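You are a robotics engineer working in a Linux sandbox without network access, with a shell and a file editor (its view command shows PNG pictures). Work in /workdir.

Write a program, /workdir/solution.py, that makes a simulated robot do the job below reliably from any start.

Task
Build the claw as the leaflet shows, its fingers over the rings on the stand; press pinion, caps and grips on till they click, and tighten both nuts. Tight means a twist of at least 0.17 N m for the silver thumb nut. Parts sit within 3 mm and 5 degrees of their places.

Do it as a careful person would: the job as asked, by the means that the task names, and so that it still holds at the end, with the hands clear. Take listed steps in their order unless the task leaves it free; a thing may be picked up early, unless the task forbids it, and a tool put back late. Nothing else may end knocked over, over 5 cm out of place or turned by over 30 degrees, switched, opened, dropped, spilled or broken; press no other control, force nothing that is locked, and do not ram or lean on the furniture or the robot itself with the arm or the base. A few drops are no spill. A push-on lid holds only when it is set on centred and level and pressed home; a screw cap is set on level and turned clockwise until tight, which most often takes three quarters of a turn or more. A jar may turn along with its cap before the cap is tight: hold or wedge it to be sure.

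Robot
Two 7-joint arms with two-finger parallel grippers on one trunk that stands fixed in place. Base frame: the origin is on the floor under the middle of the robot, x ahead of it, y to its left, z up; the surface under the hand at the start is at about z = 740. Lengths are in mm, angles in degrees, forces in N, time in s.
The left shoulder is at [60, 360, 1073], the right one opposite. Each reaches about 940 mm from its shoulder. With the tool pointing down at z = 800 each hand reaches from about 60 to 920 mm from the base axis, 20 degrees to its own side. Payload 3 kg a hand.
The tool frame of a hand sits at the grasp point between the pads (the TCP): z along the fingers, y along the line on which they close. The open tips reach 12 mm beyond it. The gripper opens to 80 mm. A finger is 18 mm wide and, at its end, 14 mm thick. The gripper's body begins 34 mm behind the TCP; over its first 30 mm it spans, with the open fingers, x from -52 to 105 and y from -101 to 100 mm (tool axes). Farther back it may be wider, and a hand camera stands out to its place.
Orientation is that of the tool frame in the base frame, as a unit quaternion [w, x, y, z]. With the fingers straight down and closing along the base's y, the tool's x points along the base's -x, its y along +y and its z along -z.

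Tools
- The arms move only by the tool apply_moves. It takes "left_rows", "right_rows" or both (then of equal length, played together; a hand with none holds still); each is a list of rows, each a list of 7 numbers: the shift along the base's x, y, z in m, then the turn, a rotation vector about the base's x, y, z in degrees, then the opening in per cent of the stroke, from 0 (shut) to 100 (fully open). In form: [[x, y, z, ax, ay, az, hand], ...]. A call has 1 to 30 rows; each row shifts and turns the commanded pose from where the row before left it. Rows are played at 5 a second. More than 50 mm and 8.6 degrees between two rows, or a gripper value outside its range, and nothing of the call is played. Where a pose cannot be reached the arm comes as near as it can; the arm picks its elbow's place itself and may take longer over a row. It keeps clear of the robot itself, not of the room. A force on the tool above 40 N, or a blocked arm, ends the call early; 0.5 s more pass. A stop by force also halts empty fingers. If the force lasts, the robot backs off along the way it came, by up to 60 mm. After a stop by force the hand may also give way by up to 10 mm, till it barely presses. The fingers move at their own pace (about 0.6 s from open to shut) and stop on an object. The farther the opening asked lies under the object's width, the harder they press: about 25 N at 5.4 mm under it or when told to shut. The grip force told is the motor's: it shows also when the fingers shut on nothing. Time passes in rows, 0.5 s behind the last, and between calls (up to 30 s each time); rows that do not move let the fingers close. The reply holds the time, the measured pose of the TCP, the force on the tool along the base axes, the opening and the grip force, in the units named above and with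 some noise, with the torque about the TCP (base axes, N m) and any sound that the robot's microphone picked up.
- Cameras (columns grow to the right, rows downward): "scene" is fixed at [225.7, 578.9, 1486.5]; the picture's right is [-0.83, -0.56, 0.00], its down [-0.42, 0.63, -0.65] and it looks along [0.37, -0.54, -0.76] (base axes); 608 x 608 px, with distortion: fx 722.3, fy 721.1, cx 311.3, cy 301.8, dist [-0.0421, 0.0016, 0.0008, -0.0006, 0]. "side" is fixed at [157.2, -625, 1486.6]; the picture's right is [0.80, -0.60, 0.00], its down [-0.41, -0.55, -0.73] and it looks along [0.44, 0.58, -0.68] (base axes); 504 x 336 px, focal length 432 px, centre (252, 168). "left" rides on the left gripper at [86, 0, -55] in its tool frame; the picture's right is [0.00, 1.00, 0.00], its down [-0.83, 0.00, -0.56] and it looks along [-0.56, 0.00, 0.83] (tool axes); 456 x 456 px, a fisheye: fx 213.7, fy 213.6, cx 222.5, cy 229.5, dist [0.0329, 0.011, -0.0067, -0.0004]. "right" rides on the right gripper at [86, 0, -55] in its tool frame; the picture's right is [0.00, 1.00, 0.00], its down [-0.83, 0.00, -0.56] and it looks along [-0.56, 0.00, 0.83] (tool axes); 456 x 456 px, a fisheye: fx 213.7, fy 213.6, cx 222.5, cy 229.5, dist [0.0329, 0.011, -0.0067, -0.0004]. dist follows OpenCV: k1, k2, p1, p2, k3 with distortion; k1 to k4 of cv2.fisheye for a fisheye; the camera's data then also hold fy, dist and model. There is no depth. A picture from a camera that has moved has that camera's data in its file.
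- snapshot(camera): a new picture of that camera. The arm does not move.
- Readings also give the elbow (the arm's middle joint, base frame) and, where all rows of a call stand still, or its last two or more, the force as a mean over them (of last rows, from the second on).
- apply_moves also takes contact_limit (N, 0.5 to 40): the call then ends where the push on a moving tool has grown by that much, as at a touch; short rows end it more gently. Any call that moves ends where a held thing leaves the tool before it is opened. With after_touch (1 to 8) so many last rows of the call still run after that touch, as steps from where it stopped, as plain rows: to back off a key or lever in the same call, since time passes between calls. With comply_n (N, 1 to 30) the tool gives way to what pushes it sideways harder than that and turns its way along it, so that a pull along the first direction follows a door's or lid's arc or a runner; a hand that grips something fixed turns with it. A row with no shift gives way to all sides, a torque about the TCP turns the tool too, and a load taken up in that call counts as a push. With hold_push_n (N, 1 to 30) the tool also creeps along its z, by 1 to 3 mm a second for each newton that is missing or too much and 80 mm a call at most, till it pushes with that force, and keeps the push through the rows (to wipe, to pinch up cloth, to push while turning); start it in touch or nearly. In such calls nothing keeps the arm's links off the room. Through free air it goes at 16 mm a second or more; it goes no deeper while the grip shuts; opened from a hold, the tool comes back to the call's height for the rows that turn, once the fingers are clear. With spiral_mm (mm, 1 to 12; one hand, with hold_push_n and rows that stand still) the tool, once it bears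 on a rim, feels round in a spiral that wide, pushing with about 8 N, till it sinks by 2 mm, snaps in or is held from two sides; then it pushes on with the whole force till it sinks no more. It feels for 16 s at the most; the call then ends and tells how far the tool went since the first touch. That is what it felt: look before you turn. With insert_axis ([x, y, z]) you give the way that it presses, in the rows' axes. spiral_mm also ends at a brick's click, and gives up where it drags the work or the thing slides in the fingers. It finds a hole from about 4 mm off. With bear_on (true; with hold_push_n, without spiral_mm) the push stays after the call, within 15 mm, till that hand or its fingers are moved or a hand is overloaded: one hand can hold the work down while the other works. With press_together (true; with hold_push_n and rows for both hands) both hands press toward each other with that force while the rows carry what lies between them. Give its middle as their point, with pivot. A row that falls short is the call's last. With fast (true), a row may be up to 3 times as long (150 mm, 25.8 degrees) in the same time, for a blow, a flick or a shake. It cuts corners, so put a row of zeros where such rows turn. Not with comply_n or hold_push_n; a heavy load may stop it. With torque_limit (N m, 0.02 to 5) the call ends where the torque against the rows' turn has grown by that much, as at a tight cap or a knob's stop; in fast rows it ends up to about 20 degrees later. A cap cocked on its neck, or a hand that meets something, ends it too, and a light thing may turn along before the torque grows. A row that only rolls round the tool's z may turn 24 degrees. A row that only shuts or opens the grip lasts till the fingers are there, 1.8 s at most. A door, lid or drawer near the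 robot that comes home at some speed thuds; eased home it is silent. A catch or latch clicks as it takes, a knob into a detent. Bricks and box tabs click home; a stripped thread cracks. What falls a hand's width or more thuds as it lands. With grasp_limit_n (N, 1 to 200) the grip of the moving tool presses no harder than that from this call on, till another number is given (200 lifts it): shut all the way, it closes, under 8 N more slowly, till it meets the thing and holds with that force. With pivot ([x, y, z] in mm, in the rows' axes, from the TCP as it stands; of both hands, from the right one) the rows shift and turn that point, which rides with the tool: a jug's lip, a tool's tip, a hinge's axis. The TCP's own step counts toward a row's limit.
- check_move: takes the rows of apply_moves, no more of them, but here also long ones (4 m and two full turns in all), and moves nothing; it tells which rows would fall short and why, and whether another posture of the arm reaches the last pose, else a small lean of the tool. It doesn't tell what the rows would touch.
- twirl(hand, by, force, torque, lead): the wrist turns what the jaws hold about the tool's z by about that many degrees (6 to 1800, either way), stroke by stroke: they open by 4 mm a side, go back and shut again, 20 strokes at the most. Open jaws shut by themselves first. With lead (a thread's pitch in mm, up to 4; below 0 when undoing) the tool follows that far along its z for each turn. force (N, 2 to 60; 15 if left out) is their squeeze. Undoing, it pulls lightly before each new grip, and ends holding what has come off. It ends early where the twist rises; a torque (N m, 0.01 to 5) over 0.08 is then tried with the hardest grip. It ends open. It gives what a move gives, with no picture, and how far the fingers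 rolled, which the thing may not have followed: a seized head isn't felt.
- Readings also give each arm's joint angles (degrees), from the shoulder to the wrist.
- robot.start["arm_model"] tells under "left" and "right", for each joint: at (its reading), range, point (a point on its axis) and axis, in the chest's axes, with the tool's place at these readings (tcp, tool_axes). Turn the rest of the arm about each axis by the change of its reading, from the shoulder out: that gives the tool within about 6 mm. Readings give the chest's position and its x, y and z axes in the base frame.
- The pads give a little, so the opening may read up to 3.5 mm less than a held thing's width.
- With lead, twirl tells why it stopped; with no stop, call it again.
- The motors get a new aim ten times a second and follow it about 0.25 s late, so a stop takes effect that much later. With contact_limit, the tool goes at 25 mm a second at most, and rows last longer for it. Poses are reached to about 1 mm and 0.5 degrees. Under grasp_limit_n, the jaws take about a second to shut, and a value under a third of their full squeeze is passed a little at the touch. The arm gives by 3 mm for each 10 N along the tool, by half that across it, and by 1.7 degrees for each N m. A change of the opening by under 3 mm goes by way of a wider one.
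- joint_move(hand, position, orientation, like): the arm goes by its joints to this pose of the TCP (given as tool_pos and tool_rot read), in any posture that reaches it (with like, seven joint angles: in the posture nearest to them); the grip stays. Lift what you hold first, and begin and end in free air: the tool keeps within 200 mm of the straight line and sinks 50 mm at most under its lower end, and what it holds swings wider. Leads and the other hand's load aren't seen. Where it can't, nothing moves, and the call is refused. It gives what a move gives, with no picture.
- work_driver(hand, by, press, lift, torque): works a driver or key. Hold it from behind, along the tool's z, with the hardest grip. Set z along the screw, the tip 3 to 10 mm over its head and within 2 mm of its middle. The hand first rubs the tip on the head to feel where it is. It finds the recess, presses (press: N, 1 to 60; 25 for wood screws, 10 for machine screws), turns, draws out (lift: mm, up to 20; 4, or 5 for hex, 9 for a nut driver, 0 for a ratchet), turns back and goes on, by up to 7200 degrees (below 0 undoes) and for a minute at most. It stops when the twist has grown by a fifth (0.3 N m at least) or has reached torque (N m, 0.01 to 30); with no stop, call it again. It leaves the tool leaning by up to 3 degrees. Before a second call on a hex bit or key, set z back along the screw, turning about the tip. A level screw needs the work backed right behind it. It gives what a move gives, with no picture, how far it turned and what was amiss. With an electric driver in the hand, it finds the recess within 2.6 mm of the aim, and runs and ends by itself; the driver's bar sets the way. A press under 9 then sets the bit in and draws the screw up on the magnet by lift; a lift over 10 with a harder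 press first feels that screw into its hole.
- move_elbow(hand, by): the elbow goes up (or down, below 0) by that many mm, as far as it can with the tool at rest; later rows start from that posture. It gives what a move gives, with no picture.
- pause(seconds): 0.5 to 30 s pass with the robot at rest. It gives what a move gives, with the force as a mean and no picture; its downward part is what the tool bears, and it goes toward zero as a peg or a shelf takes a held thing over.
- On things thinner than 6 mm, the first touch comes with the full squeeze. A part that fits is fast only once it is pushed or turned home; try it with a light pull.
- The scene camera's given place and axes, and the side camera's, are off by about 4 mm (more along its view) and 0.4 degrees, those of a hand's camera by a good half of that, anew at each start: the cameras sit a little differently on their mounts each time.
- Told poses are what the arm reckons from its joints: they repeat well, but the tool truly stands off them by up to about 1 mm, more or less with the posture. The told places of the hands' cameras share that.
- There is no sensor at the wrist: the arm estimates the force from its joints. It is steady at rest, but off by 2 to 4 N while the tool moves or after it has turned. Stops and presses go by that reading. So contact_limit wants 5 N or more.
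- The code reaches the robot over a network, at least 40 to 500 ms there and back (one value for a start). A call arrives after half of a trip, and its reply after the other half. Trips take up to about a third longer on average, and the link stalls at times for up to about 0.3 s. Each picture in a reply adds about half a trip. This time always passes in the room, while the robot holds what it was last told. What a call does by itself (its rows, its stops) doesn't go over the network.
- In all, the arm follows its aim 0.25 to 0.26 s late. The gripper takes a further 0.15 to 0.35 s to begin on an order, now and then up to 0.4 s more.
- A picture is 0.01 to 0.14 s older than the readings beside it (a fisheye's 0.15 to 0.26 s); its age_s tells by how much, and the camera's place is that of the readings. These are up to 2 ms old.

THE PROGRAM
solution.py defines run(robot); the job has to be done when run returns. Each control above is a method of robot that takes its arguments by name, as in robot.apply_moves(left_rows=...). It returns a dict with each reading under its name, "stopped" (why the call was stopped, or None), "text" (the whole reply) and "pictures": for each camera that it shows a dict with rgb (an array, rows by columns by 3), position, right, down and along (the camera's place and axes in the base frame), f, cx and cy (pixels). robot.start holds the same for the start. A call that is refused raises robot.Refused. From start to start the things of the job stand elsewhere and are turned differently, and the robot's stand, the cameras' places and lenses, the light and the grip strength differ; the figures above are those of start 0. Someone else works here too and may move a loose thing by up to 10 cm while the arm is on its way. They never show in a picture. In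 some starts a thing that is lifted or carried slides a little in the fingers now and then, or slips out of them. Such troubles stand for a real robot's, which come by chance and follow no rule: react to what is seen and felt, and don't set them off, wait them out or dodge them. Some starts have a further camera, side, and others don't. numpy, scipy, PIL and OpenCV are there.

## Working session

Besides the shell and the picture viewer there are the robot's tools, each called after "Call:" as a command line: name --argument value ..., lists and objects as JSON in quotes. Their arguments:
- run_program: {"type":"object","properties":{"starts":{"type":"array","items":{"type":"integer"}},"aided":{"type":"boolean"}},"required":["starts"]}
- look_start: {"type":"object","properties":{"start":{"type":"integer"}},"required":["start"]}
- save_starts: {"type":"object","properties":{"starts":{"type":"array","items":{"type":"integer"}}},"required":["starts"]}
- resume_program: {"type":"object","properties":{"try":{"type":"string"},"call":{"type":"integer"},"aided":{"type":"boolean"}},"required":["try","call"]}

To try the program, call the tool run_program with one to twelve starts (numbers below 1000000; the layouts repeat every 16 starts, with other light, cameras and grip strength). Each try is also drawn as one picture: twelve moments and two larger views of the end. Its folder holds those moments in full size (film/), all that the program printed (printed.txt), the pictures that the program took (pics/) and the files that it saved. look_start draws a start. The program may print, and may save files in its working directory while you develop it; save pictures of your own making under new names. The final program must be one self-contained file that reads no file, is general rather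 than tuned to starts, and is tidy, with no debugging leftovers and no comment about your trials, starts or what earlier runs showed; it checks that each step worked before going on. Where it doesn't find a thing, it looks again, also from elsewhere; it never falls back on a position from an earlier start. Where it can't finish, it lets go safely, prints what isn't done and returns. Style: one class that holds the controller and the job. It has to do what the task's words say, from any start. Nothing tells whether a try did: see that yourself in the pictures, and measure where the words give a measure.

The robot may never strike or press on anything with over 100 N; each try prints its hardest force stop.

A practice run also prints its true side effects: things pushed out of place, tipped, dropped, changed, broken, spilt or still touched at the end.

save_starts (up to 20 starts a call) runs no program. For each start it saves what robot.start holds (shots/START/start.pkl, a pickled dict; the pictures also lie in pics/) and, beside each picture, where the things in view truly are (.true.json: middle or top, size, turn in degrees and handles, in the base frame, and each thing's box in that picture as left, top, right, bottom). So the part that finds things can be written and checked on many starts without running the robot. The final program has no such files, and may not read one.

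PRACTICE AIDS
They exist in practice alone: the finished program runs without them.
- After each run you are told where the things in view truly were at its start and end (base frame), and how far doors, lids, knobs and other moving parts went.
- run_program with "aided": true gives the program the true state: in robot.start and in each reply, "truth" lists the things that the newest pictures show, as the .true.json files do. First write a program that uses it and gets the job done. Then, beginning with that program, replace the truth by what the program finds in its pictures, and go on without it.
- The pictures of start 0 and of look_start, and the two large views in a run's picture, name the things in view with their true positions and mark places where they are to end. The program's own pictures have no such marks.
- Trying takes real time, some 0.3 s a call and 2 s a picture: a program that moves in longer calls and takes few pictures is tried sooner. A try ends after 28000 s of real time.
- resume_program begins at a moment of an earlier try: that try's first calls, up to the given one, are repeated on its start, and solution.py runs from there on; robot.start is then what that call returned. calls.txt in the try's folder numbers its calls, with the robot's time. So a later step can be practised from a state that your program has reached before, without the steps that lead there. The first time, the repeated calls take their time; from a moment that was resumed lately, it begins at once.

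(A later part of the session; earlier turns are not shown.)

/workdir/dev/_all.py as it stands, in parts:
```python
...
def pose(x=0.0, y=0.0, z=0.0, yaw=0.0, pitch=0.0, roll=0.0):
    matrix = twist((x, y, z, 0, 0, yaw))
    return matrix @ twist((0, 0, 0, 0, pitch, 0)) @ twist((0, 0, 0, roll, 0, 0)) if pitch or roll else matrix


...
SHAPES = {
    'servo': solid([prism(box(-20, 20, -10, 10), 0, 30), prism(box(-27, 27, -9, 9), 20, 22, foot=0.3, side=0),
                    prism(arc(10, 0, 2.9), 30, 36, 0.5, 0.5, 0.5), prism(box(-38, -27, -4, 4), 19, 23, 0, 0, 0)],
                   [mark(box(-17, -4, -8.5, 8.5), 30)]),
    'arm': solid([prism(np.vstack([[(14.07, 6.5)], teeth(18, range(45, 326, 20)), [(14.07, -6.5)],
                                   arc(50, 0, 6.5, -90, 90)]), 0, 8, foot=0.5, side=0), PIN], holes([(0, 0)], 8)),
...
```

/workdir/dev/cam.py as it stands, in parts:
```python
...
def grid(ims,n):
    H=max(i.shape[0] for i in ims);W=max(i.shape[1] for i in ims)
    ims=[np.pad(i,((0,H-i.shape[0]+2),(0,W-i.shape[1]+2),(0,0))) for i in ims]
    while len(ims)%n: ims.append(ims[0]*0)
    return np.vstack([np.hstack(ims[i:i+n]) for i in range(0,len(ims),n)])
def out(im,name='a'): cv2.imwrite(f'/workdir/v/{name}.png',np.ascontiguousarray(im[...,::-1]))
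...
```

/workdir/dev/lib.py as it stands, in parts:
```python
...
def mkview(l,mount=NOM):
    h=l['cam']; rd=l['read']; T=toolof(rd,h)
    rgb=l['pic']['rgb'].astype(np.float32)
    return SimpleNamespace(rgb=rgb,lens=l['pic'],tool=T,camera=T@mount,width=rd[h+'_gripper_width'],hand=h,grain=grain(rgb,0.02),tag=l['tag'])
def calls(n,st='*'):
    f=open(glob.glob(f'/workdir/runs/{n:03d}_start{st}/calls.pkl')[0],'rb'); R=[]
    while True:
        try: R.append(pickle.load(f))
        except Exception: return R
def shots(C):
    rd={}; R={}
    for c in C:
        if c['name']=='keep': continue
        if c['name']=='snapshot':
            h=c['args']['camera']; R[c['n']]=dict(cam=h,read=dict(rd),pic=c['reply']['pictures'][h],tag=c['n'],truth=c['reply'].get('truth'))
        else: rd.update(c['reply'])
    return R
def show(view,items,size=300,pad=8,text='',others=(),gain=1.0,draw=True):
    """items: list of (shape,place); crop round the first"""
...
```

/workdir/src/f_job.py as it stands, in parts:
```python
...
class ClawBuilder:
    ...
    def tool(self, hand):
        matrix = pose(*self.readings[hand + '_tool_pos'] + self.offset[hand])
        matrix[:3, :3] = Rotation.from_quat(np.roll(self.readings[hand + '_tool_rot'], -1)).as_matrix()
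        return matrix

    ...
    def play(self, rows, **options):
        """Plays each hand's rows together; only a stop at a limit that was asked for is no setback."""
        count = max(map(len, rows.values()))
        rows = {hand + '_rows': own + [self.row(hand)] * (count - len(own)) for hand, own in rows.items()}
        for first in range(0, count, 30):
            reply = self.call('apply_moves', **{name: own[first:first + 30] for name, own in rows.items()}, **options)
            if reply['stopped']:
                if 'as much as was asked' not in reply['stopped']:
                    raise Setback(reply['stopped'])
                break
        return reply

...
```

Call:
run_program --starts '[0,2,3,4,5,6,8,9,11,12,13,14]' --aided true

```text
start 0: the program ran to its end; ended at 855 s after 281 calls; force stops 0; side effects: none; picture: runs/010_start0/film.png
truly, at the start (base frame, mm): claw body middle [698.0, -59.0, 775.0], turned -91.0 degrees; blue servo middle [656.0, -244.0, 762.0], turned -143.0 degrees; geared arm middle [513.0, 133.0, 752.0], turned -103.0 degrees; straight link middle [845.0, 188.0, 752.0], turned -171.0 degrees; left claw finger middle [703.0, 211.0, 755.0], turned -169.0 degrees; short brass spacer middle [464.0, -282.0, 745.0], turned -92.0 degrees; geared arm middle [612.0, 162.0, 756.0], turned -90.0 degrees; straight link middle [477.0, 28.0, 752.0], turned -78.0 degrees; right claw finger middle [575.0, 326.0, 751.0], turned -99.0 degrees; short brass spacer middle [506.0, -322.0, 745.0], turned -94.0 degrees; claw cover middle [722.0, -334.0, 754.0], turned -90.0 degrees; red pinion middle [751.0, -189.0, 752.0], turned 159.0 degrees; push-on cap middle [651.0, -440.0, 746.0], turned 2.0 degrees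; push-on cap middle [398.0, -269.0, 746.0], turned 110.0 degrees; rubber grip middle [753.0, 95.0, 753.0], turned 88.0 degrees; silver thumb nut middle [636.0, -377.0, 750.0], turned -107.0 degrees
truly, at the end (base frame, mm): claw body middle [695.0, -54.0, 775.0], turned -92.0 degrees; blue servo middle [608.0, -84.0, 776.0], turned -92.0 degrees; geared arm middle [664.0, -81.0, 800.0], turned -124.0 degrees; straight link middle [707.0, -80.0, 800.0], turned -127.0 degrees; left claw finger middle [703.0, 210.0, 755.0], turned -169.0 degrees; short brass spacer middle [705.0, -55.0, 793.0], turned -143.0 degrees; geared arm middle [666.0, -25.0, 800.0], turned -58.0 degrees; straight link middle [709.0, -30.0, 800.0], turned -57.0 degrees; right claw finger middle [575.0, 326.0, 751.0], turned -99.0 degrees; short brass spacer middle [616.0, -51.0, 793.0], turned 14.0 degrees; claw cover middle [660.0, -53.0, 800.0], turned 87.0 degrees; red pinion middle [624.0, -84.0, 796.0], turned -91.0 degrees; push-on cap middle [651.0, -440.0, 746.0], turned 2.0 degrees; push-on cap middle [398.0, -269.0, 746.0], turned 110.0 degrees; rubber grip middle [753.0, 94.0, 753.0], turned 88.0 degrees; silver thumb nut middle [636.0, -377.0, 750.0], turned -107.0 degrees
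built 10

start 2: the program ran to its end; ended at 1295 s after 568 calls; force stops 0; side effects: none; picture: runs/010_start2/film.png
truly, at the start (base frame, mm): claw body middle [673.0, 40.0, 775.0], turned -90.0 degrees; blue servo middle [891.0, -218.0, 758.0], turned -101.0 degrees; geared arm middle [612.0, 328.0, 756.0], turned -90.0 degrees; straight link middle [496.0, 203.0, 752.0], turned -103.0 degrees; left claw finger middle [737.0, 304.0, 755.0], turned -49.0 degrees; short brass spacer middle [602.0, -315.0, 745.0], turned 88.0 degrees; geared arm middle [497.0, 109.0, 752.0], turned 140.0 degrees; straight link middle [730.0, 445.0, 752.0], turned -129.0 degrees; right claw finger middle [725.0, 193.0, 755.0], turned 87.0 degrees; short brass spacer middle [748.0, -312.0, 745.0], turned 24.0 degrees; claw cover middle [722.0, -234.0, 754.0], turned -90.0 degrees; red pinion middle [600.0, -108.0, 752.0], turned 4.0 degrees; push-on cap middle [709.0, -84.0, 750.0], turned -115.0 degrees; push-on cap middle [486.0, -144.0, 746.0], turned -180.0 degrees; rubber grip middle [544.0, -321.0, 749.0], turned -13.0 degrees; silver thumb nut middle [629.0, -266.0, 750.0], turned 42.0 degrees
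truly, at the end (base frame, mm): claw body middle [686.0, 58.0, 775.0], turned -93.0 degrees; blue servo middle [599.0, 31.0, 776.0], turned -94.0 degrees; geared arm middle [655.0, 32.0, 800.0], turned -126.0 degrees; straight link middle [701.0, 82.0, 800.0], turned -60.0 degrees; left claw finger middle [734.0, 88.0, 807.0], turned -92.0 degrees; geared arm middle [658.0, 88.0, 800.0], turned -60.0 degrees; straight link middle [698.0, 33.0, 800.0], turned -126.0 degrees; right claw finger middle [730.0, 23.0, 807.0], turned -94.0 degrees; claw cover middle [652.0, 60.0, 800.0], turned 87.0 degrees; red pinion middle [615.0, 29.0, 796.0], turned 120.0 degrees; push-on cap middle [723.0, 95.0, 810.0], turned -112.0 degrees; push-on cap middle [680.0, 13.0, 810.0], turned -171.0 degrees; rubber grip middle [781.0, 33.0, 814.0], turned -38.0 degrees; silver thumb nut middle [697.0, 57.0, 809.0], turned 66.0 degrees; push-on cap middle [685.0, 104.0, 810.0], turned -88.0 degrees; push-on cap middle [719.0, 18.0, 810.0], turned 80.0 degrees
built 19

start 3: the program ran to its end; ended at 774 s after 469 calls; force stops 0; side effects: none; picture: runs/010_start3/film.png
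truly, at the start (base frame, mm): claw body middle [677.0, -47.0, 775.0], turned -86.0 degrees; blue servo middle [588.0, -296.0, 762.0], turned 163.0 degrees; geared arm middle [595.0, 183.0, 756.0], turned -79.0 degrees; straight link middle [446.0, 283.0, 752.0], turned -37.0 degrees; left claw finger middle [731.0, 202.0, 755.0], turned -90.0 degrees; short brass spacer middle [463.0, -349.0, 745.0], turned -177.0 degrees; geared arm middle [441.0, 127.0, 752.0], turned 164.0 degrees; straight link middle [629.0, 301.0, 752.0], turned -82.0 degrees; right claw finger middle [728.0, 114.0, 755.0], turned -70.0 degrees; short brass spacer middle [794.0, -261.0, 749.0], turned -128.0 degrees; claw cover middle [722.0, -334.0, 754.0], turned -90.0 degrees; red pinion middle [535.0, -183.0, 748.0], turned -156.0 degrees; push-on cap middle [808.0, -156.0, 746.0], turned -7.0 degrees; push-on cap middle [516.0, -293.0, 746.0], turned -13.0 degrees; rubber grip middle [503.0, -360.0, 749.0], turned -135.0 degrees; silver thumb nut middle [535.0, -251.0, 746.0], turned -148.0 degrees
truly, at the end (base frame, mm): claw body middle [645.0, -49.0, 775.0], turned -86.0 degrees; blue servo middle [563.0, -88.0, 776.0], turned -86.0 degrees; geared arm middle [614.0, -24.0, 800.0], turned -55.0 degrees; straight link middle [661.0, -74.0, 800.0], turned -121.0 degrees; left claw finger middle [690.0, -17.0, 807.0], turned -88.0 degrees; geared arm middle [617.0, -80.0, 800.0], turned -120.0 degrees; straight link middle [658.0, -25.0, 800.0], turned -55.0 degrees; right claw finger middle [693.0, -80.0, 807.0], turned -87.0 degrees; claw cover middle [612.0, -52.0, 800.0], turned 94.0 degrees; red pinion middle [579.0, -87.0, 796.0], turned -12.0 degrees; push-on cap middle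 [682.0, -87.0, 810.0], turned 82.0 degrees; push-on cap middle [645.0, -96.0, 810.0], turned -1.0 degrees; rubber grip middle [742.0, -64.0, 814.0], turned -145.0 degrees; silver thumb nut middle [549.0, -56.0, 764.0], turned 15.0 degrees; push-on cap middle [678.0, -11.0, 810.0], turned -46.0 degrees; push-on cap middle [640.0, -5.0, 810.0], turned 129.0 degrees
built 19

start 4: the program ran to its end; ended at 732 s after 408 calls; force stops 0; side effects: none; picture: runs/010_start4/film.png
truly, at the start (base frame, mm): claw body middle [673.0, -66.0, 775.0], turned -89.0 degrees; blue servo middle [585.0, -472.0, 758.0], turned -55.0 degrees; geared arm middle [609.0, 362.0, 752.0], turned 70.0 degrees; straight link middle [509.0, 194.0, 752.0], turned 114.0 degrees; left claw finger middle [731.0, 202.0, 755.0], turned -90.0 degrees; short brass spacer middle [790.0, -256.0, 749.0], turned 149.0 degrees; geared arm middle [426.0, 210.0, 752.0], turned 155.0 degrees; straight link middle [753.0, 258.0, 756.0], turned 97.0 degrees; right claw finger middle [650.0, 119.0, 755.0], turned 81.0 degrees; short brass spacer middle [750.0, -398.0, 745.0], turned 179.0 degrees; claw cover middle [722.0, -334.0, 754.0], turned -90.0 degrees; red pinion middle [681.0, -417.0, 748.0], turned -168.0 degrees; push-on cap middle [509.0, -290.0, 746.0], turned -96.0 degrees; rubber grip middle [516.0, -46.0, 749.0], turned 32.0 degrees; silver thumb nut middle [628.0, -204.0, 750.0], turned 7.0 degrees; push-on cap middle [456.0, -91.0, 746.0], turned -52.0 degrees
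truly, at the end (base frame, mm): claw body middle [674.0, -66.0, 775.0], turned -89.0 degrees; blue servo middle [590.0, -99.0, 776.0], turned -90.0 degrees; geared arm middle [645.0, -95.0, 800.0], turned -124.0 degrees; straight link middle [688.0, -41.0, 800.0], turned -55.0 degrees; left claw finger middle [720.0, -33.0, 807.0], turned -89.0 degrees; geared arm middle [644.0, -38.0, 800.0], turned -55.0 degrees; straight link middle [688.0, -91.0, 800.0], turned -125.0 degrees; right claw finger middle [720.0, -99.0, 807.0], turned -90.0 degrees; claw cover middle [640.0, -66.0, 800.0], turned 90.0 degrees; red pinion middle [605.0, -99.0, 796.0], turned -16.0 degrees; push-on cap middle [670.0, -20.0, 810.0], turned -65.0 degrees; rubber grip middle [516.0, -46.0, 749.0], turned 32.0 degrees; silver thumb nut middle [595.0, -67.0, 814.0], turned 127.0 degrees; push-on cap middle [709.0, -106.0, 810.0], turned -83.0 degrees; push-on cap middle [708.0, -26.0, 810.0], turned -54.0 degrees; rubber grip middle [718.0, 41.0, 749.0], turned -135.0 degrees
built 16

start 5: the program ran to its end; ended at 1307 s after 540 calls; force stops 0; side effects: none; picture: runs/010_start5/film.png
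truly, at the start (base frame, mm): claw body middle [673.0, 40.0, 775.0], turned -90.0 degrees; blue servo middle [475.0, -52.0, 758.0], turned 32.0 degrees; geared arm middle [640.0, 286.0, 756.0], turned -172.0 degrees; straight link middle [496.0, 112.0, 752.0], turned 13.0 degrees; left claw finger middle [809.0, 370.0, 751.0], turned -143.0 degrees; short brass spacer middle [615.0, -209.0, 749.0], turned 106.0 degrees; geared arm middle [659.0, 427.0, 752.0], turned 34.0 degrees; straight link middle [493.0, 419.0, 752.0], turned -26.0 degrees; right claw finger middle [737.0, 172.0, 755.0], turned 74.0 degrees; short brass spacer middle [520.0, -199.0, 745.0], turned 98.0 degrees; claw cover middle [722.0, -234.0, 754.0], turned -90.0 degrees; red pinion middle [863.0, -240.0, 748.0], turned -65.0 degrees; push-on cap middle [482.0, -311.0, 746.0], turned 146.0 degrees; push-on cap middle [748.0, -170.0, 750.0], turned -170.0 degrees; rubber grip middle [671.0, -316.0, 749.0], turned -58.0 degrees; silver thumb nut middle [584.0, -299.0, 748.0], turned -166.0 degrees
truly, at the end (base frame, mm): claw body middle [682.0, 57.0, 775.0], turned -93.0 degrees; blue servo middle [595.0, 29.0, 776.0], turned -93.0 degrees; geared arm middle [653.0, 88.0, 800.0], turned -57.0 degrees; straight link middle [696.0, 82.0, 800.0], turned -56.0 degrees; left claw finger middle [729.0, 90.0, 807.0], turned -92.0 degrees; short brass spacer middle [693.0, 56.0, 793.0], turned 58.0 degrees; geared arm middle [650.0, 30.0, 800.0], turned -128.0 degrees; straight link middle [694.0, 31.0, 800.0], turned -127.0 degrees; right claw finger middle [726.0, 21.0, 807.0], turned -94.0 degrees; short brass spacer middle [603.0, 61.0, 793.0], turned -161.0 degrees; claw cover middle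 [648.0, 59.0, 800.0], turned 87.0 degrees; red pinion middle [611.0, 28.0, 796.0], turned 121.0 degrees; push-on cap middle [675.0, 11.0, 810.0], turned 172.0 degrees; push-on cap middle [714.0, 16.0, 810.0], turned -158.0 degrees; rubber grip middle [671.0, -316.0, 749.0], turned -58.0 degrees; silver thumb nut middle [693.0, 56.0, 809.0], turned -123.0 degrees
time limit

start 6: the program ran to its end; ended at 515 s after 281 calls; force stops 0; side effects: none; picture: runs/010_start6/film.png
truly, at the start (base frame, mm): claw body middle [700.0, 36.0, 775.0], turned -88.0 degrees; blue servo middle [775.0, -142.0, 762.0], turned 13.0 degrees; geared arm middle [611.0, 431.0, 752.0], turned -123.0 degrees; straight link middle [722.0, 307.0, 756.0], turned -68.0 degrees; left claw finger middle [815.0, 359.0, 751.0], turned -159.0 degrees; short brass spacer middle [789.0, 137.0, 745.0], turned -45.0 degrees; geared arm middle [612.0, 262.0, 756.0], turned -90.0 degrees; straight link middle [520.0, 225.0, 752.0], turned 134.0 degrees; right claw finger middle [731.0, 223.0, 755.0], turned -90.0 degrees; short brass spacer middle [571.0, -316.0, 745.0], turned -64.0 degrees; claw cover middle [722.0, -234.0, 754.0], turned -90.0 degrees; red pinion middle [509.0, 66.0, 748.0], turned 73.0 degrees; push-on cap middle [461.0, -315.0, 746.0], turned 33.0 degrees; push-on cap middle [498.0, 18.0, 746.0], turned 108.0 degrees; rubber grip middle [589.0, -173.0, 753.0], turned -4.0 degrees; silver thumb nut middle [584.0, -88.0, 750.0], turned 73.0 degrees
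truly, at the end (base frame, mm): claw body middle [659.0, 37.0, 775.0], turned -88.0 degrees; blue servo middle [575.0, 2.0, 776.0], turned -88.0 degrees; geared arm middle [630.0, 9.0, 800.0], turned -121.0 degrees; straight link middle [672.0, 61.0, 800.0], turned -58.0 degrees; left claw finger middle [815.0, 359.0, 751.0], turned -159.0 degrees; short brass spacer middle [669.0, 38.0, 793.0], turned -82.0 degrees; geared arm middle [628.0, 64.0, 800.0], turned -56.0 degrees; straight link middle [673.0, 13.0, 800.0], turned -122.0 degrees; right claw finger middle [731.0, 223.0, 755.0], turned -90.0 degrees; short brass spacer middle [580.0, 35.0, 793.0], turned 58.0 degrees; claw cover middle [625.0, 36.0, 800.0], turned 92.0 degrees; red pinion middle [590.0, 3.0, 796.0], turned -18.0 degrees; push-on cap middle [461.0, -315.0, 746.0], turned 33.0 degrees; push-on cap middle [498.0, 18.0, 746.0], turned 108.0 degrees; rubber grip middle [589.0, -173.0, 753.0], turned -4.0 degrees; silver thumb nut middle [584.0, -88.0, 750.0], turned 73.0 degrees
built 9

start 8: the program ran to its end; ended at 1304 s after 556 calls; force stops 0; side effects: none; picture: runs/010_start8/film.png
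truly, at the start (base frame, mm): claw body middle [734.0, 56.0, 775.0], turned -92.0 degrees; blue servo middle [676.0, -95.0, 762.0], turned -170.0 degrees; geared arm middle [542.0, 395.0, 752.0], turned -162.0 degrees; straight link middle [506.0, -48.0, 752.0], turned -149.0 degrees; left claw finger middle [715.0, 335.0, 755.0], turned 94.0 degrees; short brass spacer middle [626.0, -208.0, 749.0], turned 94.0 degrees; geared arm middle [544.0, 278.0, 752.0], turned -23.0 degrees; straight link middle [682.0, 189.0, 756.0], turned -45.0 degrees; right claw finger middle [782.0, 209.0, 755.0], turned -90.0 degrees; short brass spacer middle [568.0, 83.0, 745.0], turned 79.0 degrees; claw cover middle [772.0, -234.0, 754.0], turned -90.0 degrees; red pinion middle [719.0, -106.0, 752.0], turned 162.0 degrees; push-on cap middle [791.0, -177.0, 750.0], turned 137.0 degrees; push-on cap middle [782.0, -64.0, 746.0], turned -64.0 degrees; rubber grip middle [804.0, -281.0, 753.0], turned 26.0 degrees; silver thumb nut middle [531.0, -188.0, 746.0], turned 63.0 degrees
truly, at the end (base frame, mm): claw body middle [738.0, 61.0, 775.0], turned -89.0 degrees; blue servo middle [654.0, 27.0, 776.0], turned -89.0 degrees; geared arm middle [709.0, 32.0, 800.0], turned -123.0 degrees; straight link middle [752.0, 36.0, 800.0], turned -123.0 degrees; left claw finger middle [784.0, 93.0, 807.0], turned -88.0 degrees; geared arm middle [708.0, 88.0, 800.0], turned -58.0 degrees; straight link middle [752.0, 85.0, 800.0], turned -57.0 degrees; right claw finger middle [784.0, 29.0, 807.0], turned -88.0 degrees; claw cover middle [704.0, 61.0, 800.0], turned 91.0 degrees; red pinion middle [669.0, 27.0, 796.0], turned -53.0 degrees; push-on cap middle [773.0, 23.0, 810.0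], turned 75.0 degrees; push-on cap middle [773.0, 99.0, 810.0], turned -109.0 degrees; rubber grip middle [834.0, 81.0, 814.0], turned 128.0 degrees; silver thumb nut middle [659.0, 59.0, 810.0], turned -21.0 degrees; push-on cap middle [735.0, 14.0, 810.0], turned -17.0 degrees; push-on cap middle [735.0, 105.0, 810.0], turned -97.0 degrees
built 19

start 9: the program ran to its end; ended at 1287 s after 593 calls; force stops 0; side effects: none; picture: runs/010_start9/film.png
truly, at the start (base frame, mm): claw body middle [723.0, -10.0, 775.0], turned -90.0 degrees; blue servo middle [658.0, -146.0, 762.0], turned 133.0 degrees; geared arm middle [531.0, 120.0, 752.0], turned 11.0 degrees; straight link middle [584.0, 356.0, 752.0], turned -38.0 degrees; left claw finger middle [810.0, 178.0, 755.0], turned 67.0 degrees; short brass spacer middle [741.0, -367.0, 745.0], turned 172.0 degrees; geared arm middle [662.0, 174.0, 756.0], turned 98.0 degrees; straight link middle [507.0, 18.0, 752.0], turned 114.0 degrees; right claw finger middle [831.0, 359.0, 751.0], turned -116.0 degrees; short brass spacer middle [870.0, -80.0, 745.0], turned 4.0 degrees; claw cover middle [772.0, -284.0, 754.0], turned -90.0 degrees; red pinion middle [653.0, -367.0, 748.0], turned 131.0 degrees; push-on cap middle [550.0, -90.0, 746.0], turned -77.0 degrees; push-on cap middle [584.0, -380.0, 746.0], turned -11.0 degrees; rubber grip middle [475.0, -206.0, 749.0], turned -64.0 degrees; silver thumb nut middle [503.0, -103.0, 746.0], turned 129.0 degrees
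truly, at the end (base frame, mm): claw body middle [683.0, -9.0, 775.0], turned -90.0 degrees; blue servo middle [598.0, -42.0, 776.0], turned -90.0 degrees; geared arm middle [653.0, 19.0, 800.0], turned -55.0 degrees; straight link middle [696.0, -35.0, 800.0], turned -124.0 degrees; left claw finger middle [728.0, 23.0, 807.0], turned -91.0 degrees; geared arm middle [653.0, -38.0, 800.0], turned -125.0 degrees; straight link middle [696.0, 15.0, 800.0], turned -56.0 degrees; right claw finger middle [729.0, -43.0, 807.0], turned -90.0 degrees; claw cover middle [649.0, -9.0, 800.0], turned 90.0 degrees; red pinion middle [613.0, -42.0, 796.0], turned -89.0 degrees; push-on cap middle [717.0, -49.0, 810.0], turned -51.0 degrees; push-on cap middle [679.0, 37.0, 810.0], turned 24.0 degrees; rubber grip middle [778.0, -29.0, 814.0], turned -100.0 degrees; silver thumb nut middle [604.0, -10.0, 809.0], turned -111.0 degrees; push-on cap middle [717.0, 29.0, 810.0], turned -57.0 degrees; push-on cap middle [679.0, -56.0, 810.0], turned 123.0 degrees
built 19

start 11: the program ran to its end; ended at 1303 s after 491 calls; force stops 0; side effects: claw grip0 is still touched; picture: runs/010_start11/film.png
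truly, at the start (base frame, mm): claw body middle [733.0, 0.0, 775.0], turned -90.0 degrees; blue servo middle [655.0, -173.0, 762.0], turned -49.0 degrees; geared arm middle [538.0, 216.0, 752.0], turned 33.0 degrees; straight link middle [527.0, 49.0, 752.0], turned 81.0 degrees; left claw finger middle [766.0, 229.0, 755.0], turned -165.0 degrees; short brass spacer middle [545.0, -22.0, 745.0], turned -42.0 degrees; geared arm middle [676.0, 193.0, 756.0], turned -76.0 degrees; straight link middle [579.0, 310.0, 752.0], turned 133.0 degrees; right claw finger middle [788.0, 405.0, 751.0], turned -137.0 degrees; short brass spacer middle [840.0, -100.0, 745.0], turned -94.0 degrees; claw cover middle [772.0, -284.0, 754.0], turned -90.0 degrees; red pinion middle [518.0, -130.0, 748.0], turned -122.0 degrees; push-on cap middle [684.0, -423.0, 746.0], turned 28.0 degrees; push-on cap middle [677.0, -114.0, 746.0], turned 119.0 degrees; rubber grip middle [602.0, -368.0, 749.0], turned -40.0 degrees; silver thumb nut middle [612.0, -320.0, 750.0], turned 86.0 degrees
truly, at the end (base frame, mm): claw body middle [692.0, 0.0, 775.0], turned -89.0 degrees; blue servo middle [608.0, -33.0, 776.0], turned -89.0 degrees; geared arm middle [663.0, -28.0, 800.0], turned -120.0 degrees; straight link middle [706.0, 24.0, 800.0], turned -59.0 degrees; left claw finger middle [739.0, 30.0, 807.0], turned -90.0 degrees; short brass spacer middle [613.0, -1.0, 793.0], turned 109.0 degrees; geared arm middle [663.0, 27.0, 800.0], turned -59.0 degrees; straight link middle [707.0, -23.0, 800.0], turned -121.0 degrees; right claw finger middle [740.0, -29.0, 807.0], turned -89.0 degrees; short brass spacer middle [703.0, 1.0, 793.0], turned 133.0 degrees; claw cover middle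 [658.0, -1.0, 800.0], turned 91.0 degrees; red pinion middle [623.0, -33.0, 796.0], turned -18.0 degrees; push-on cap middle [691.0, -44.0, 810.0], turned 68.0 degrees; push-on cap middle [728.0, 37.0, 810.0], turned 106.0 degrees; rubber grip middle [788.0, -16.0, 836.0], turned -54.0 degrees; silver thumb nut middle [613.0, -1.0, 809.0], turned -171.0 degrees
time limit

start 12: the program ran to its end; ended at 1133 s after 648 calls; force stops 0; side effects: none; picture: runs/010_start12/film.png
truly, at the start (base frame, mm): claw body middle [722.0, -6.0, 775.0], turned -92.0 degrees; blue servo middle [470.0, -75.0, 758.0], turned -75.0 degrees; geared arm middle [643.0, 229.0, 756.0], turned 44.0 degrees; straight link middle [752.0, 250.0, 756.0], turned 103.0 degrees; left claw finger middle [680.0, 371.0, 751.0], turned 52.0 degrees; short brass spacer middle [773.0, 129.0, 749.0], turned -76.0 degrees; geared arm middle [513.0, 167.0, 752.0], turned 105.0 degrees; straight link middle [672.0, 163.0, 756.0], turned -93.0 degrees; right claw finger middle [781.0, 173.0, 755.0], turned -90.0 degrees; short brass spacer middle [830.0, -232.0, 749.0], turned 158.0 degrees; claw cover middle [772.0, -284.0, 754.0], turned -90.0 degrees; red pinion middle [667.0, -370.0, 748.0], turned 42.0 degrees; push-on cap middle [622.0, -253.0, 750.0], turned -27.0 degrees; push-on cap middle [655.0, -300.0, 750.0], turned 26.0 degrees; rubber grip middle [841.0, -156.0, 753.0], turned -20.0 degrees; silver thumb nut middle [499.0, -210.0, 746.0], turned -11.0 degrees
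truly, at the end (base frame, mm): claw body middle [723.0, -5.0, 775.0], turned -93.0 degrees; blue servo middle [636.0, -33.0, 776.0], turned -93.0 degrees; geared arm middle [695.0, 25.0, 800.0], turned -59.0 degrees; straight link middle [734.0, -32.0, 800.0], turned -131.0 degrees; left claw finger middle [770.0, 23.0, 807.0], turned -96.0 degrees; geared arm middle [691.0, -33.0, 800.0], turned -131.0 degrees; straight link middle [738.0, 18.0, 800.0], turned -61.0 degrees; right claw finger middle [764.0, -42.0, 807.0], turned -91.0 degrees; claw cover middle [688.0, -3.0, 800.0], turned 87.0 degrees; red pinion middle [651.0, -34.0, 796.0], turned -164.0 degrees; push-on cap middle [753.0, -48.0, 810.0], turned 44.0 degrees; push-on cap middle [715.0, -54.0, 810.0], turned 53.0 degrees; rubber grip middle [818.0, 5.0, 814.0], turned 49.0 degrees; silver thumb nut middle [734.0, -6.0, 814.0], turned 4.0 degrees; push-on cap middle [760.0, 30.0, 810.0], turned -31.0 degrees; push-on cap middle [722.0, 41.0, 810.0], turned -75.0 degrees
built 19

start 13: the program ran to its end; ended at 617 s after 316 calls; force stops 0; side effects: claw nut0 is still touched; picture: runs/010_start13/film.png
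truly, at the start (base frame, mm): claw body middle [738.0, 23.0, 775.0], turned -91.0 degrees; blue servo middle [546.0, -66.0, 758.0], turned -144.0 degrees; geared arm middle [662.0, 328.0, 756.0], turned -90.0 degrees; straight link middle [508.0, 254.0, 752.0], turned 94.0 degrees; left claw finger middle [817.0, 444.0, 751.0], turned 72.0 degrees; short brass spacer middle [532.0, -154.0, 745.0], turned -103.0 degrees; geared arm middle [480.0, 89.0, 752.0], turned 88.0 degrees; straight link middle [570.0, 435.0, 752.0], turned 176.0 degrees; right claw finger middle [718.0, 228.0, 755.0], turned -177.0 degrees; short brass spacer middle [600.0, -343.0, 745.0], turned 26.0 degrees; claw cover middle [772.0, -234.0, 754.0], turned -90.0 degrees; red pinion middle [502.0, -268.0, 748.0], turned 38.0 degrees; push-on cap middle [656.0, 229.0, 750.0], turned 122.0 degrees; push-on cap middle [877.0, -168.0, 746.0], turned -162.0 degrees; rubber grip middle [634.0, -118.0, 753.0], turned 149.0 degrees; silver thumb nut middle [816.0, -312.0, 746.0], turned 171.0 degrees
truly, at the end (base frame, mm): claw body middle [743.0, 47.0, 775.0], turned -98.0 degrees; blue servo middle [654.0, 26.0, 776.0], turned -98.0 degrees; geared arm middle [710.0, 24.0, 800.0], turned -130.0 degrees; straight link middle [760.0, 69.0, 800.0], turned -66.0 degrees; left claw finger middle [817.0, 444.0, 751.0], turned 72.0 degrees; geared arm middle [717.0, 80.0, 800.0], turned -63.0 degrees; straight link middle [754.0, 21.0, 800.0], turned -131.0 degrees; right claw finger middle [718.0, 228.0, 755.0], turned -177.0 degrees; claw cover middle [709.0, 52.0, 800.0], turned 82.0 degrees; red pinion middle [669.0, 24.0, 796.0], turned 156.0 degrees; push-on cap middle [656.0, 229.0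, 750.0], turned 122.0 degrees; push-on cap middle [877.0, -168.0, 746.0], turned -162.0 degrees; rubber grip middle [634.0, -118.0, 753.0], turned 149.0 degrees; silver thumb nut middle [479.0, 410.0, 989.0], turned -105.0 degrees; push-on cap middle [759.0, -182.0, 750.0], turned -147.0 degrees; push-on cap middle [555.0, -187.0, 746.0], turned -112.0 degrees
built 10

start 14: the program ran to its end; ended at 686 s after 271 calls; force stops 0; side effects: none; picture: runs/010_start14/film.png
truly, at the start (base frame, mm): claw body middle [673.0, 90.0, 775.0], turned -90.0 degrees; blue servo middle [454.0, -1.0, 758.0], turned -9.0 degrees; geared arm middle [481.0, 308.0, 752.0], turned 111.0 degrees; straight link middle [755.0, 475.0, 752.0], turned 174.0 degrees; left claw finger middle [617.0, 263.0, 755.0], turned -6.0 degrees; short brass spacer middle [823.0, 67.0, 745.0], turned -58.0 degrees; geared arm middle [523.0, 406.0, 752.0], turned 30.0 degrees; straight link middle [729.0, 189.0, 752.0], turned 96.0 degrees; right claw finger middle [731.0, 273.0, 755.0], turned -90.0 degrees; short brass spacer middle [588.0, -50.0, 749.0], turned -127.0 degrees; claw cover middle [722.0, -184.0, 754.0], turned -90.0 degrees; red pinion middle [624.0, -319.0, 748.0], turned -151.0 degrees; push-on cap middle [527.0, 211.0, 746.0], turned 25.0 degrees; push-on cap middle [478.0, 112.0, 746.0], turned -24.0 degrees; rubber grip middle [712.0, -112.0, 753.0], turned -137.0 degrees; silver thumb nut middle [583.0, -153.0, 750.0], turned 8.0 degrees
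truly, at the end (base frame, mm): claw body middle [630.0, 93.0, 775.0], turned -90.0 degrees; blue servo middle [545.0, 60.0, 776.0], turned -90.0 degrees; geared arm middle [600.0, 121.0, 800.0], turned -56.0 degrees; straight link middle [644.0, 68.0, 800.0], turned -124.0 degrees; left claw finger middle [617.0, 263.0, 755.0], turned -6.0 degrees; short brass spacer middle [823.0, 67.0, 745.0], turned -58.0 degrees; geared arm middle [600.0, 64.0, 800.0], turned -125.0 degrees; straight link middle [644.0, 117.0, 800.0], turned -57.0 degrees; right claw finger middle [731.0, 273.0, 755.0], turned -90.0 degrees; short brass spacer middle [641.0, 93.0, 793.0], turned -51.0 degrees; claw cover middle [722.0, -184.0, 754.0], turned -90.0 degrees; red pinion middle [561.0, 60.0, 796.0], turned -14.0 degrees; push-on cap middle [527.0, 211.0, 746.0], turned 25.0 degrees; push-on cap middle [478.0, 112.0, 746.0], turned -24.0 degrees; rubber grip middle [712.0, -112.0, 753.0], turned -137.0 degrees; silver thumb nut middle [583.0, -153.0, 750.0], turned 8.0 degrees
built 7
```

```bash
cd /workdir; for s in 0 2 3 4 5 6 8 9 11 12 13 14; do echo "#$s"; grep -h 'SETBACK\|REFUSED' runs/010_start$s/log.txt | sed 's/SETBACK //' | cut -c1-110 | uniq -f2 -c | tr -s ' '; done
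```

```text
#0
 7 [219 438s] the nut is not where it was seen
#2
 1 [194 350s] the fingers met something beside the spacer
 1 [365 966s] the right finger does not go onto its place
#3
 1 [219 382s] the fingers met something beside the nut
 1 [220 385s] the right hand fell short of its goal
#4
 3 [395 661s] the cap is not where it was seen
 3 [407 724s] the fingers find no good hold on the part
#5
 2 [355 972s] the right finger does not go onto its place
 1 [413 1074s] the right finger has shifted in the fingers
#6
 6 [240 425s] the nut is not where it was seen
#8
 1 [44 105s] stopped in row 1 (left hand): the held thing left the tool; the commanded pose is now the measured o
 1 [78 172s] the arm has shifted in the fingers
 1 [386 1000s] the cap has shifted in the fingers
 1 [399 1028s] the cap is not where it was seen
#9
 2 [64 140s] the arm has shifted in the fingers
 1 [356 925s] the left finger does not go onto its place
 1 [402 1012s] the right finger has shifted in the fingers
#11
 1 [376 1086s] the cap is not where it was seen
 1 [412 1153s] the cap has shifted in the fingers
#12
 1 [40 98s] the servo is not where it was seen
 1 [293 528s] the left finger does not go onto its place
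 2 [449 768s] the grip has shifted in the fingers
 2 [540 930s] the grip does not go onto its place
 2 [593 1030s] the grip has shifted in the fingers
#13
 6 [248 474s] the stand is not where it was
#14
 2 [211 484s] the spacer is not where it was seen
 1 [242 575s] the fingers met something beside the spacer
 2 [249 597s] the spacer is not where it was seen
 1 [261 653s] the fingers met something beside the spacer
 1 [270 680s] the spacer is not where it was seen
```

```bash
cd /workdir; for s in 3 5 8 9; do echo "#$s"; grep -h 'twirl' runs/010_start$s/log.txt | tr -s ' ' | cut -c1-260; done
```

```text
#3
#5
[231 487s] twirl (15, 1.0) [-34.4 -0.25 30.64] w 37.0 [-1.6 1.4 0.1] ['fingers rolled: 720.0', 'strokes: 5']
[233 539s] twirl (15, 1.0) [-35.09 -0.95 28.54] w 37.0 [-0.8 3.7 -1.6] ['fingers rolled: 720.0', 'strokes: 5']
[235 587s] twirl (15, 1.0) [-27.77 -2.78 28.24] w 0.0 [-1.8 3.5 -1.3] ['fingers rolled: 260.0', 'strokes: 2', 'stopped: the grip shut on nothing']
[268 705s] twirl (15, 1.0) [56.13 0.75 31.1 ] w 36.0 [-0.1 0.2 -1. ] ['fingers rolled: 720.0', 'strokes: 6']
[270 759s] twirl (15, 1.0) [55.93 0.64 30.5 ] w 35.8 [ 1.6 -1.1 -1.9] ['fingers rolled: 720.0', 'strokes: 6']
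[272 810s] twirl (15, 1.0) [55.11 0.99 29.6 ] w 35.8 [2. 0.6 0.1] ['fingers rolled: 720.0', 'strokes: 6']
#8
[254 502s] twirl (8, 0.8) [-32.85 1.23 28.97] w 36.1 [ 3.7 -3.1 0.6] ['fingers rolled: 720.0', 'strokes: 5']
[256 554s] twirl (8, 0.8) [-32.31 2.45 28.47] w 35.6 [2.6 1.9 3.1] ['fingers rolled: 720.0', 'strokes: 5']
[258 621s] twirl (8, 0.8) [-26.87 -0.3 30.67] w 80.1 [ 2.1 -1.5 0.1] ['fingers rolled: 500.0', 'strokes: 5']
[291 727s] twirl (8, 0.8) [55.72 0.18 30.66] w 36.1 [-0.2 -0.2 0.3] ['fingers rolled: 720.0', 'strokes: 6']
[293 780s] twirl (8, 0.8) [55.42 0.19 30.36] w 36.1 [-0.3 0.1 -0.5] ['fingers rolled: 720.0', 'strokes: 6']
[295 833s] twirl (8, 0.8) [55.33 0.29 29.46] w 36.1 [ 0.8 -0.5 -0.9] ['fingers rolled: 720.0', 'strokes: 6']
#9
[289 575s] twirl (8, 1.5) [-33.85 -0.26 32.96] w 37.6 [-0.7 -4. 3.3] ['fingers rolled: 720.0', 'strokes: 5']
[291 628s] twirl (8, 1.5) [-32.66 -0.47 32.56] w 37.0 [-1. -4.1 3.2] ['fingers rolled: 720.0', 'strokes: 6']
[293 682s] twirl (8, 1.5) [-33.36 -0.87 32.26] w 36.1 [-0.5 -4.4 2.7] ['fingers rolled: 720.0', 'strokes: 6']
[312 760s] twirl (8, 1.5) [56.03 -0.75 33.75] w 36.0 [ 0.4 -0.1 -0.8] ['fingers rolled: 720.0', 'strokes: 6']
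[314 813s] twirl (8, 1.5) [56.93 -0.65 33.65] w 36.1 [ 0.3 -0.7 -0.4] ['fingers rolled: 720.0', 'strokes: 6']
[316 865s] twirl (8, 1.5) [56.83 -0.65 32.75] w 36.2 [-0.7 1. -0.6] ['fingers rolled: 720.0', 'strokes: 6']
```

```bash
cd /workdir/dev; cat > q.py <<'E'
from lib import *
for st in (2,5,8,9,11):
    C=calls(10,st); o=[]
    for i,c in enumerate(C):
        if c['name']=='twirl':
            for cc in ([x for x in C[:i] if x['name']=='apply_moves'][-1:] if C[i-3]['name']!='twirl' else [])+[c]:
                r=cc['reply']; h=c['args']['hand']; p=r[h+'_tool_pos']
                n=[t for t in r.get('truth',[]) if 'nut' in t['name'] and np.hypot(t['centre'][0]-p[0],t['centre'][1]-p[1])<30]
                if n: o.append(f"{r.get('fingers rolled','start')} z{p[2]-788:.1f} nut {n[0]['foot_top_z']} y{n[0]['yaw']:.0f} T{r[h+'_torque'][2]}")
    print(st,' | '.join(o))
E
python q.py; cd ..; grep -h -B12 -m3 PRESSED runs/010_start9/log.txt | grep 'press\|down\|entry' | tr -s ' ' | cut -c1-150 | head -24; grep -h PRESSED runs/010_*/log.txt | awk '{print $4}' | sort | uniq -c; awk '/===== 9/,/built/' runs/010_start3/log.txt | tr -s ' ' | cut -c1-130 | head -14
```

```text
2 start z34.3 nut [808.0, 821.0] y56 T-0.06 | 720.0 z32.1 nut [806.0, 819.0] y68 T0.08 | 720.0 z29.4 nut [805.0, 818.0] y67 T-0.03 | 720.0 z26.9 nut [803.0, 816.0] y66 T-0.01
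5 start z33.9 nut [808.0, 821.0] y-121 T0.01 | 720.0 z31.4 nut [806.0, 819.0] y-122 T-0.16 | 720.0 z30.8 nut [804.0, 817.0] y-123 T-0.07 | 720.0 z29.9 nut [803.0, 816.0] y-123 T-0.11
8 start z34.1 nut [808.0, 821.0] y162 T0.01 | 720.0 z28.9 nut [806.0, 819.0] y159 T0.09 | 720.0 z28.4 nut [804.0, 817.0] y159 T-0.08 | 500.0 z30.6 nut [803.0, 816.0] y-21 T0.0
9 start z33.0 nut [808.0, 821.0] y-124 T0.11 | 720.0 z31.7 nut [806.0, 819.0] y-121 T-0.33 | 720.0 z31.3 nut [805.0, 818.0] y-110 T-0.3 | 720.0 z31.0 nut [803.0, 816.0] y-111 T-0.32
11 start z35.2 nut [808.0, 821.0] y-179 T0.01 | 720.0 z32.7 nut [806.0, 819.0] y-170 T-0.03 | 720.0 z31.2 nut [805.0, 818.0] y-171 T0.09 | 720.0 z29.3 nut [803.0, 816.0] y-171 T0.37
[134 262s] entry [ 0.22 0.01 3.55 0.26 -0.04 -0.18] above -0.46 [ 0.8 -0.2 -0.7]
[135 264s] down [ 0.4 -0.28 -0.55 0.22 -0.2 -0.18] [0.5 0.6 2.4]
[137 265s] press [-0.05 0.46 -0.66] cmd -2.5 [-0.3 0. 5.1] []
[138 266s] press [ 0.25 0.56 -0.76] cmd -4.0 [-1.7 -1. 9.1] []
[139 267s] press [ 0.35 0.46 -0.76] cmd -5.5 [-2.7 0.1 10.9] []
[140 268s] press [ 0.55 0.26 -0.76] cmd -7.0 [-3.7 -1.9 13. ] []
[141 269s] press [ 0.55 0.26 -0.86] cmd -8.5 [-4.8 -1.5 16.8] []
[142 270s] press [ 0.45 0.26 -0.86] cmd -10.0 [-3.5 -1.1 18.4] []
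[143 271s] press [ 0.65 0.26 -1.26] cmd -11.5 [-3.9 -2. 21.6] []
[437 1070s] entry [ 0.23 0.53 3.8 -0.13 0.06 -0.14] above -0.2 [-0.2 -0.2 0.4]
[438 1071s] down [ 0.57 0.1 0.2 0.06 -0.11 -0.14] [0.5 1.6 3.5]
[440 1072s] press [0.9 0.41 0.1 ] cmd -2.5 [-0.6 0.3 5.4] []
[441 1073s] press [0.9 0.51 0.1 ] cmd -4.0 [0.6 0.3 6.5] []
[442 1074s] press [0.9 0.51 0.1 ] cmd -5.5 [0.1 1.1 9.4] []
[443 1075s] press [0.9 0.51 0.1 ] cmd -7.0 [-0.6 1. 11.1] []
[444 1076s] press [1. 0.51 0. ] cmd -8.5 [-2.2 0.1 14.5] []
[445 1077s] press [1.1 0.61 0.1 ] cmd -10.0 [-3.2 -0.5 16.2] []
[446 1078s] press [1.2 0.61 0.1 ] cmd -11.5 [-5. -1.5 19.6] []
[464 1109s] entry [0.52 0.49 4.1 0.1 0.02 0.38] above 0.1 [ 0.5 -0.8 -0.4]
[465 1110s] down [ 0.62 0.3 -0.4 0.05 0.13 0.38] [ 0.7 -0.5 2.1]
[467 1112s] press [ 0.53 0.47 -0.5 ] cmd -2.5 [-0.3 0. 4.6] []
[468 1113s] press [ 0.83 0.17 -0.6 ] cmd -4.0 [-1.3 1.4 7.5] []
[469 1114s] press [ 0.93 0.07 -0.7 ] cmd -5.5 [0.2 1.4 9. ] []
[470 1115s] press [ 0.83 -0.13 -0.7 ] cmd -7.0 [0.5 0.1 9.9] []
     54 False
[214 370s] ===== 9 nut
[214 370s] pick nut right cost 1.97 at [ 534. -251. 740.] grasp [ 0. 0. 15.] tool [ 0. -0. 22.] open 10 10
[216 377s] loose [ 0.72 -0.09 0. 0. -0. 0.14] 0.52
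[218 379s] loose [-0.19 0.3 0. 0. 0. 3.25] 0.54
[219 382s] SETBACK the fingers met something beside the nut
[219 382s] ===== 9 nut
[219 382s] pick nut right cost 2.08 at [ 535. -251. 740.] grasp [ 0. 0. 15.] tool [ 0. -0. 14.] open 10 10
[220 385s] SETBACK the right hand fell short of its goal
[220 385s] ===== 9 nut
[220 385s] pick nut right cost 2.08 at [ 535. -251. 740.] grasp [ 0. 0. 15.] tool [ 0. -0. 14.] open 10 10
[222 388s] loose [ 0.05 -0.06 -0. -0. -0. -0.64] 0.55
[224 390s] loose [-0.22 -0.16 0. 0. 0. 0.6 ] 0.53
[226 393s] shut [-0.26 -0.31 -0.03 -0.1 -0.13 -0.1 ] w 22.8 [-1.2 0.6 0.1]
[230 401s] held [-0.73 0.37 -0.06 -0.01 0.14 -0.08] 0.39 w 22.8
```

```bash
cd /workdir/dev; cat > q.py <<'E'
from lib import *
import re
for st in (0,2,3,4,5,6,8,9,11,12,13,14):
    C=calls(10,st); L=open(f'../runs/010_start{st}/log.txt').read().splitlines(); o=[]
    for c in C:
        if c['name'] in('keep','start','snapshot'): continue
        x=[l for l in c['reply']['text'].splitlines() if not l.startswith(('left','right','chest','time','fingers r','strokes')) and 'as much as was' not in l]
        if x:
            step=[l for l in L if '=====' in l and int(l[1:].split()[0])<c['n']]; tag=[l.split()[2] for l in L if int(l[1:].split()[0])==c['n']]
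            o.append(f"{c['n']} {step[-1].split('=====')[1].split()[-1] if step else ''} {tag[:1]} {' '.join(x)[:70 if 'short' not in x[0] else 150]}".replace("'",''))
    print(st,' | '.join(o))
E
python q.py | cut -c1-700
```

```text
0 105 pinion [down] heard: snap
2 121 pinion [down] heard: snap | 261 nut [STOPPED] stopped: the grip shut on nothing | 411 cap [down] heard: snap | 438 cap [down] heard: snap | 464 cap [down] heard: snap | 491 cap [down] heard: snap | 518 grip [down] heard: snap | 557 grip [press] heard: snap
3 104 pinion [down] heard: snap | 304 cap [down] heard: snap | 351 cap [down] heard: snap | 378 cap [down] heard: snap | 404 cap [down] heard: snap | 430 grip [down] heard: snap | 456 grip [down] heard: snap
4 110 pinion [down] heard: snap | 323 cap [down] heard: snap | 349 cap [down] heard: snap | 375 cap [down] heard: snap
5 105 pinion [down] heard: snap | 235 nut [STOPPED] stopped: the grip shut on nothing | 449 cap [down] heard: snap | 475 cap [down] heard: snap | 501 cap [down] heard: snap | 527 cap [down] heard: snap
6 108 pinion [down] heard: snap
8 44 servo [STOPPED] stopped in row 1 (left hand): the held thing left the tool; the comman | 133 pinion [down] heard: snap | 363 cap [down] heard: snap | 413 cap [down] heard: snap | 440 cap [down] heard: snap | 467 cap [down] heard: snap | 508 grip [press] heard: snap | 543 grip [down] heard: snap
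9 135 pinion [down] heard: snap | 438 cap [down] heard: snap | 465 cap [down] heard: snap | 492 cap [down] heard: snap | 518 cap [down] heard: snap | 556 grip [press] heard: snap | 582 grip [press] heard: snap
11 109 pinion [down] heard: snap | 332 cap [down] heard: snap | 360 cap [press] heard: snap | 390 cap [down] heard: snap | 431 cap [down] heard: snap | 470 grip [press] heard: snap
12 115 pinion [down] heard: snap | 351 cap [press] heard: snap | 375 cap [down] heard: snap | 401 cap [down] heard: snap | 427 cap [down] heard: snap | 478 grip [down] heard: snap | 637 grip [press] heard: snap
13 110 pinion [down] heard: snap | 244 nut [STOPPED] stopped: the grip shut on nothing
14 121 pinion [down] heard: snap
```

```bash
cd /workdir/dev
cat > q.py <<'E'
from lib import *
C=calls(10,8)
for c in C:
    if c['n'] in (258,133,44) and c['name']!='keep': r=c['reply']; print({k:r[k] for k in r if k not in C[0]['reply'] and 'mean' not in k and 'allow' not in k},r['stopped'])
ims=[]
def bad(st,n,tag='loose'):
    C=calls(10,st); S=shots(C); M,O=[c['thing'] for c in C if c.get('tag')=='setup'][0][:2]
    c=[c for c in C if c.get('tag')==tag and c['n']<=n][-1]; l=S[c['n']]; v=mkview(l,M[l['cam']]); v.tool=pose(*O[v.hand])@v.tool; v.camera=v.tool@M[v.hand]
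    t=c['thing']; ims.append(show(v,[(SHAPES[t[0]],t[1])],250,35,f'{st}:{n} {t[0]} {t[-1]:.2f}'))
for a in ((0,219),(6,240),(4,395),(14,211),(11,376),(8,399),(12,40)): bad(*a)
for a in ((8,78),(8,386),(9,64),(9,402),(5,413),(11,412),(12,449),(12,593)): bad(*a,'held')
out(grid(ims,5),'a')
E
python q.py
```

```text
{'stopped in row 1 (left hand)': 'the held thing left the tool; the commanded pose is now the measured one'} stopped in row 1 (left hand): the held thing left the tool; the commanded pose is now the measured one
{'heard': 'snap'} None
{'fingers rolled': 500.0, 'strokes': 5} None
```

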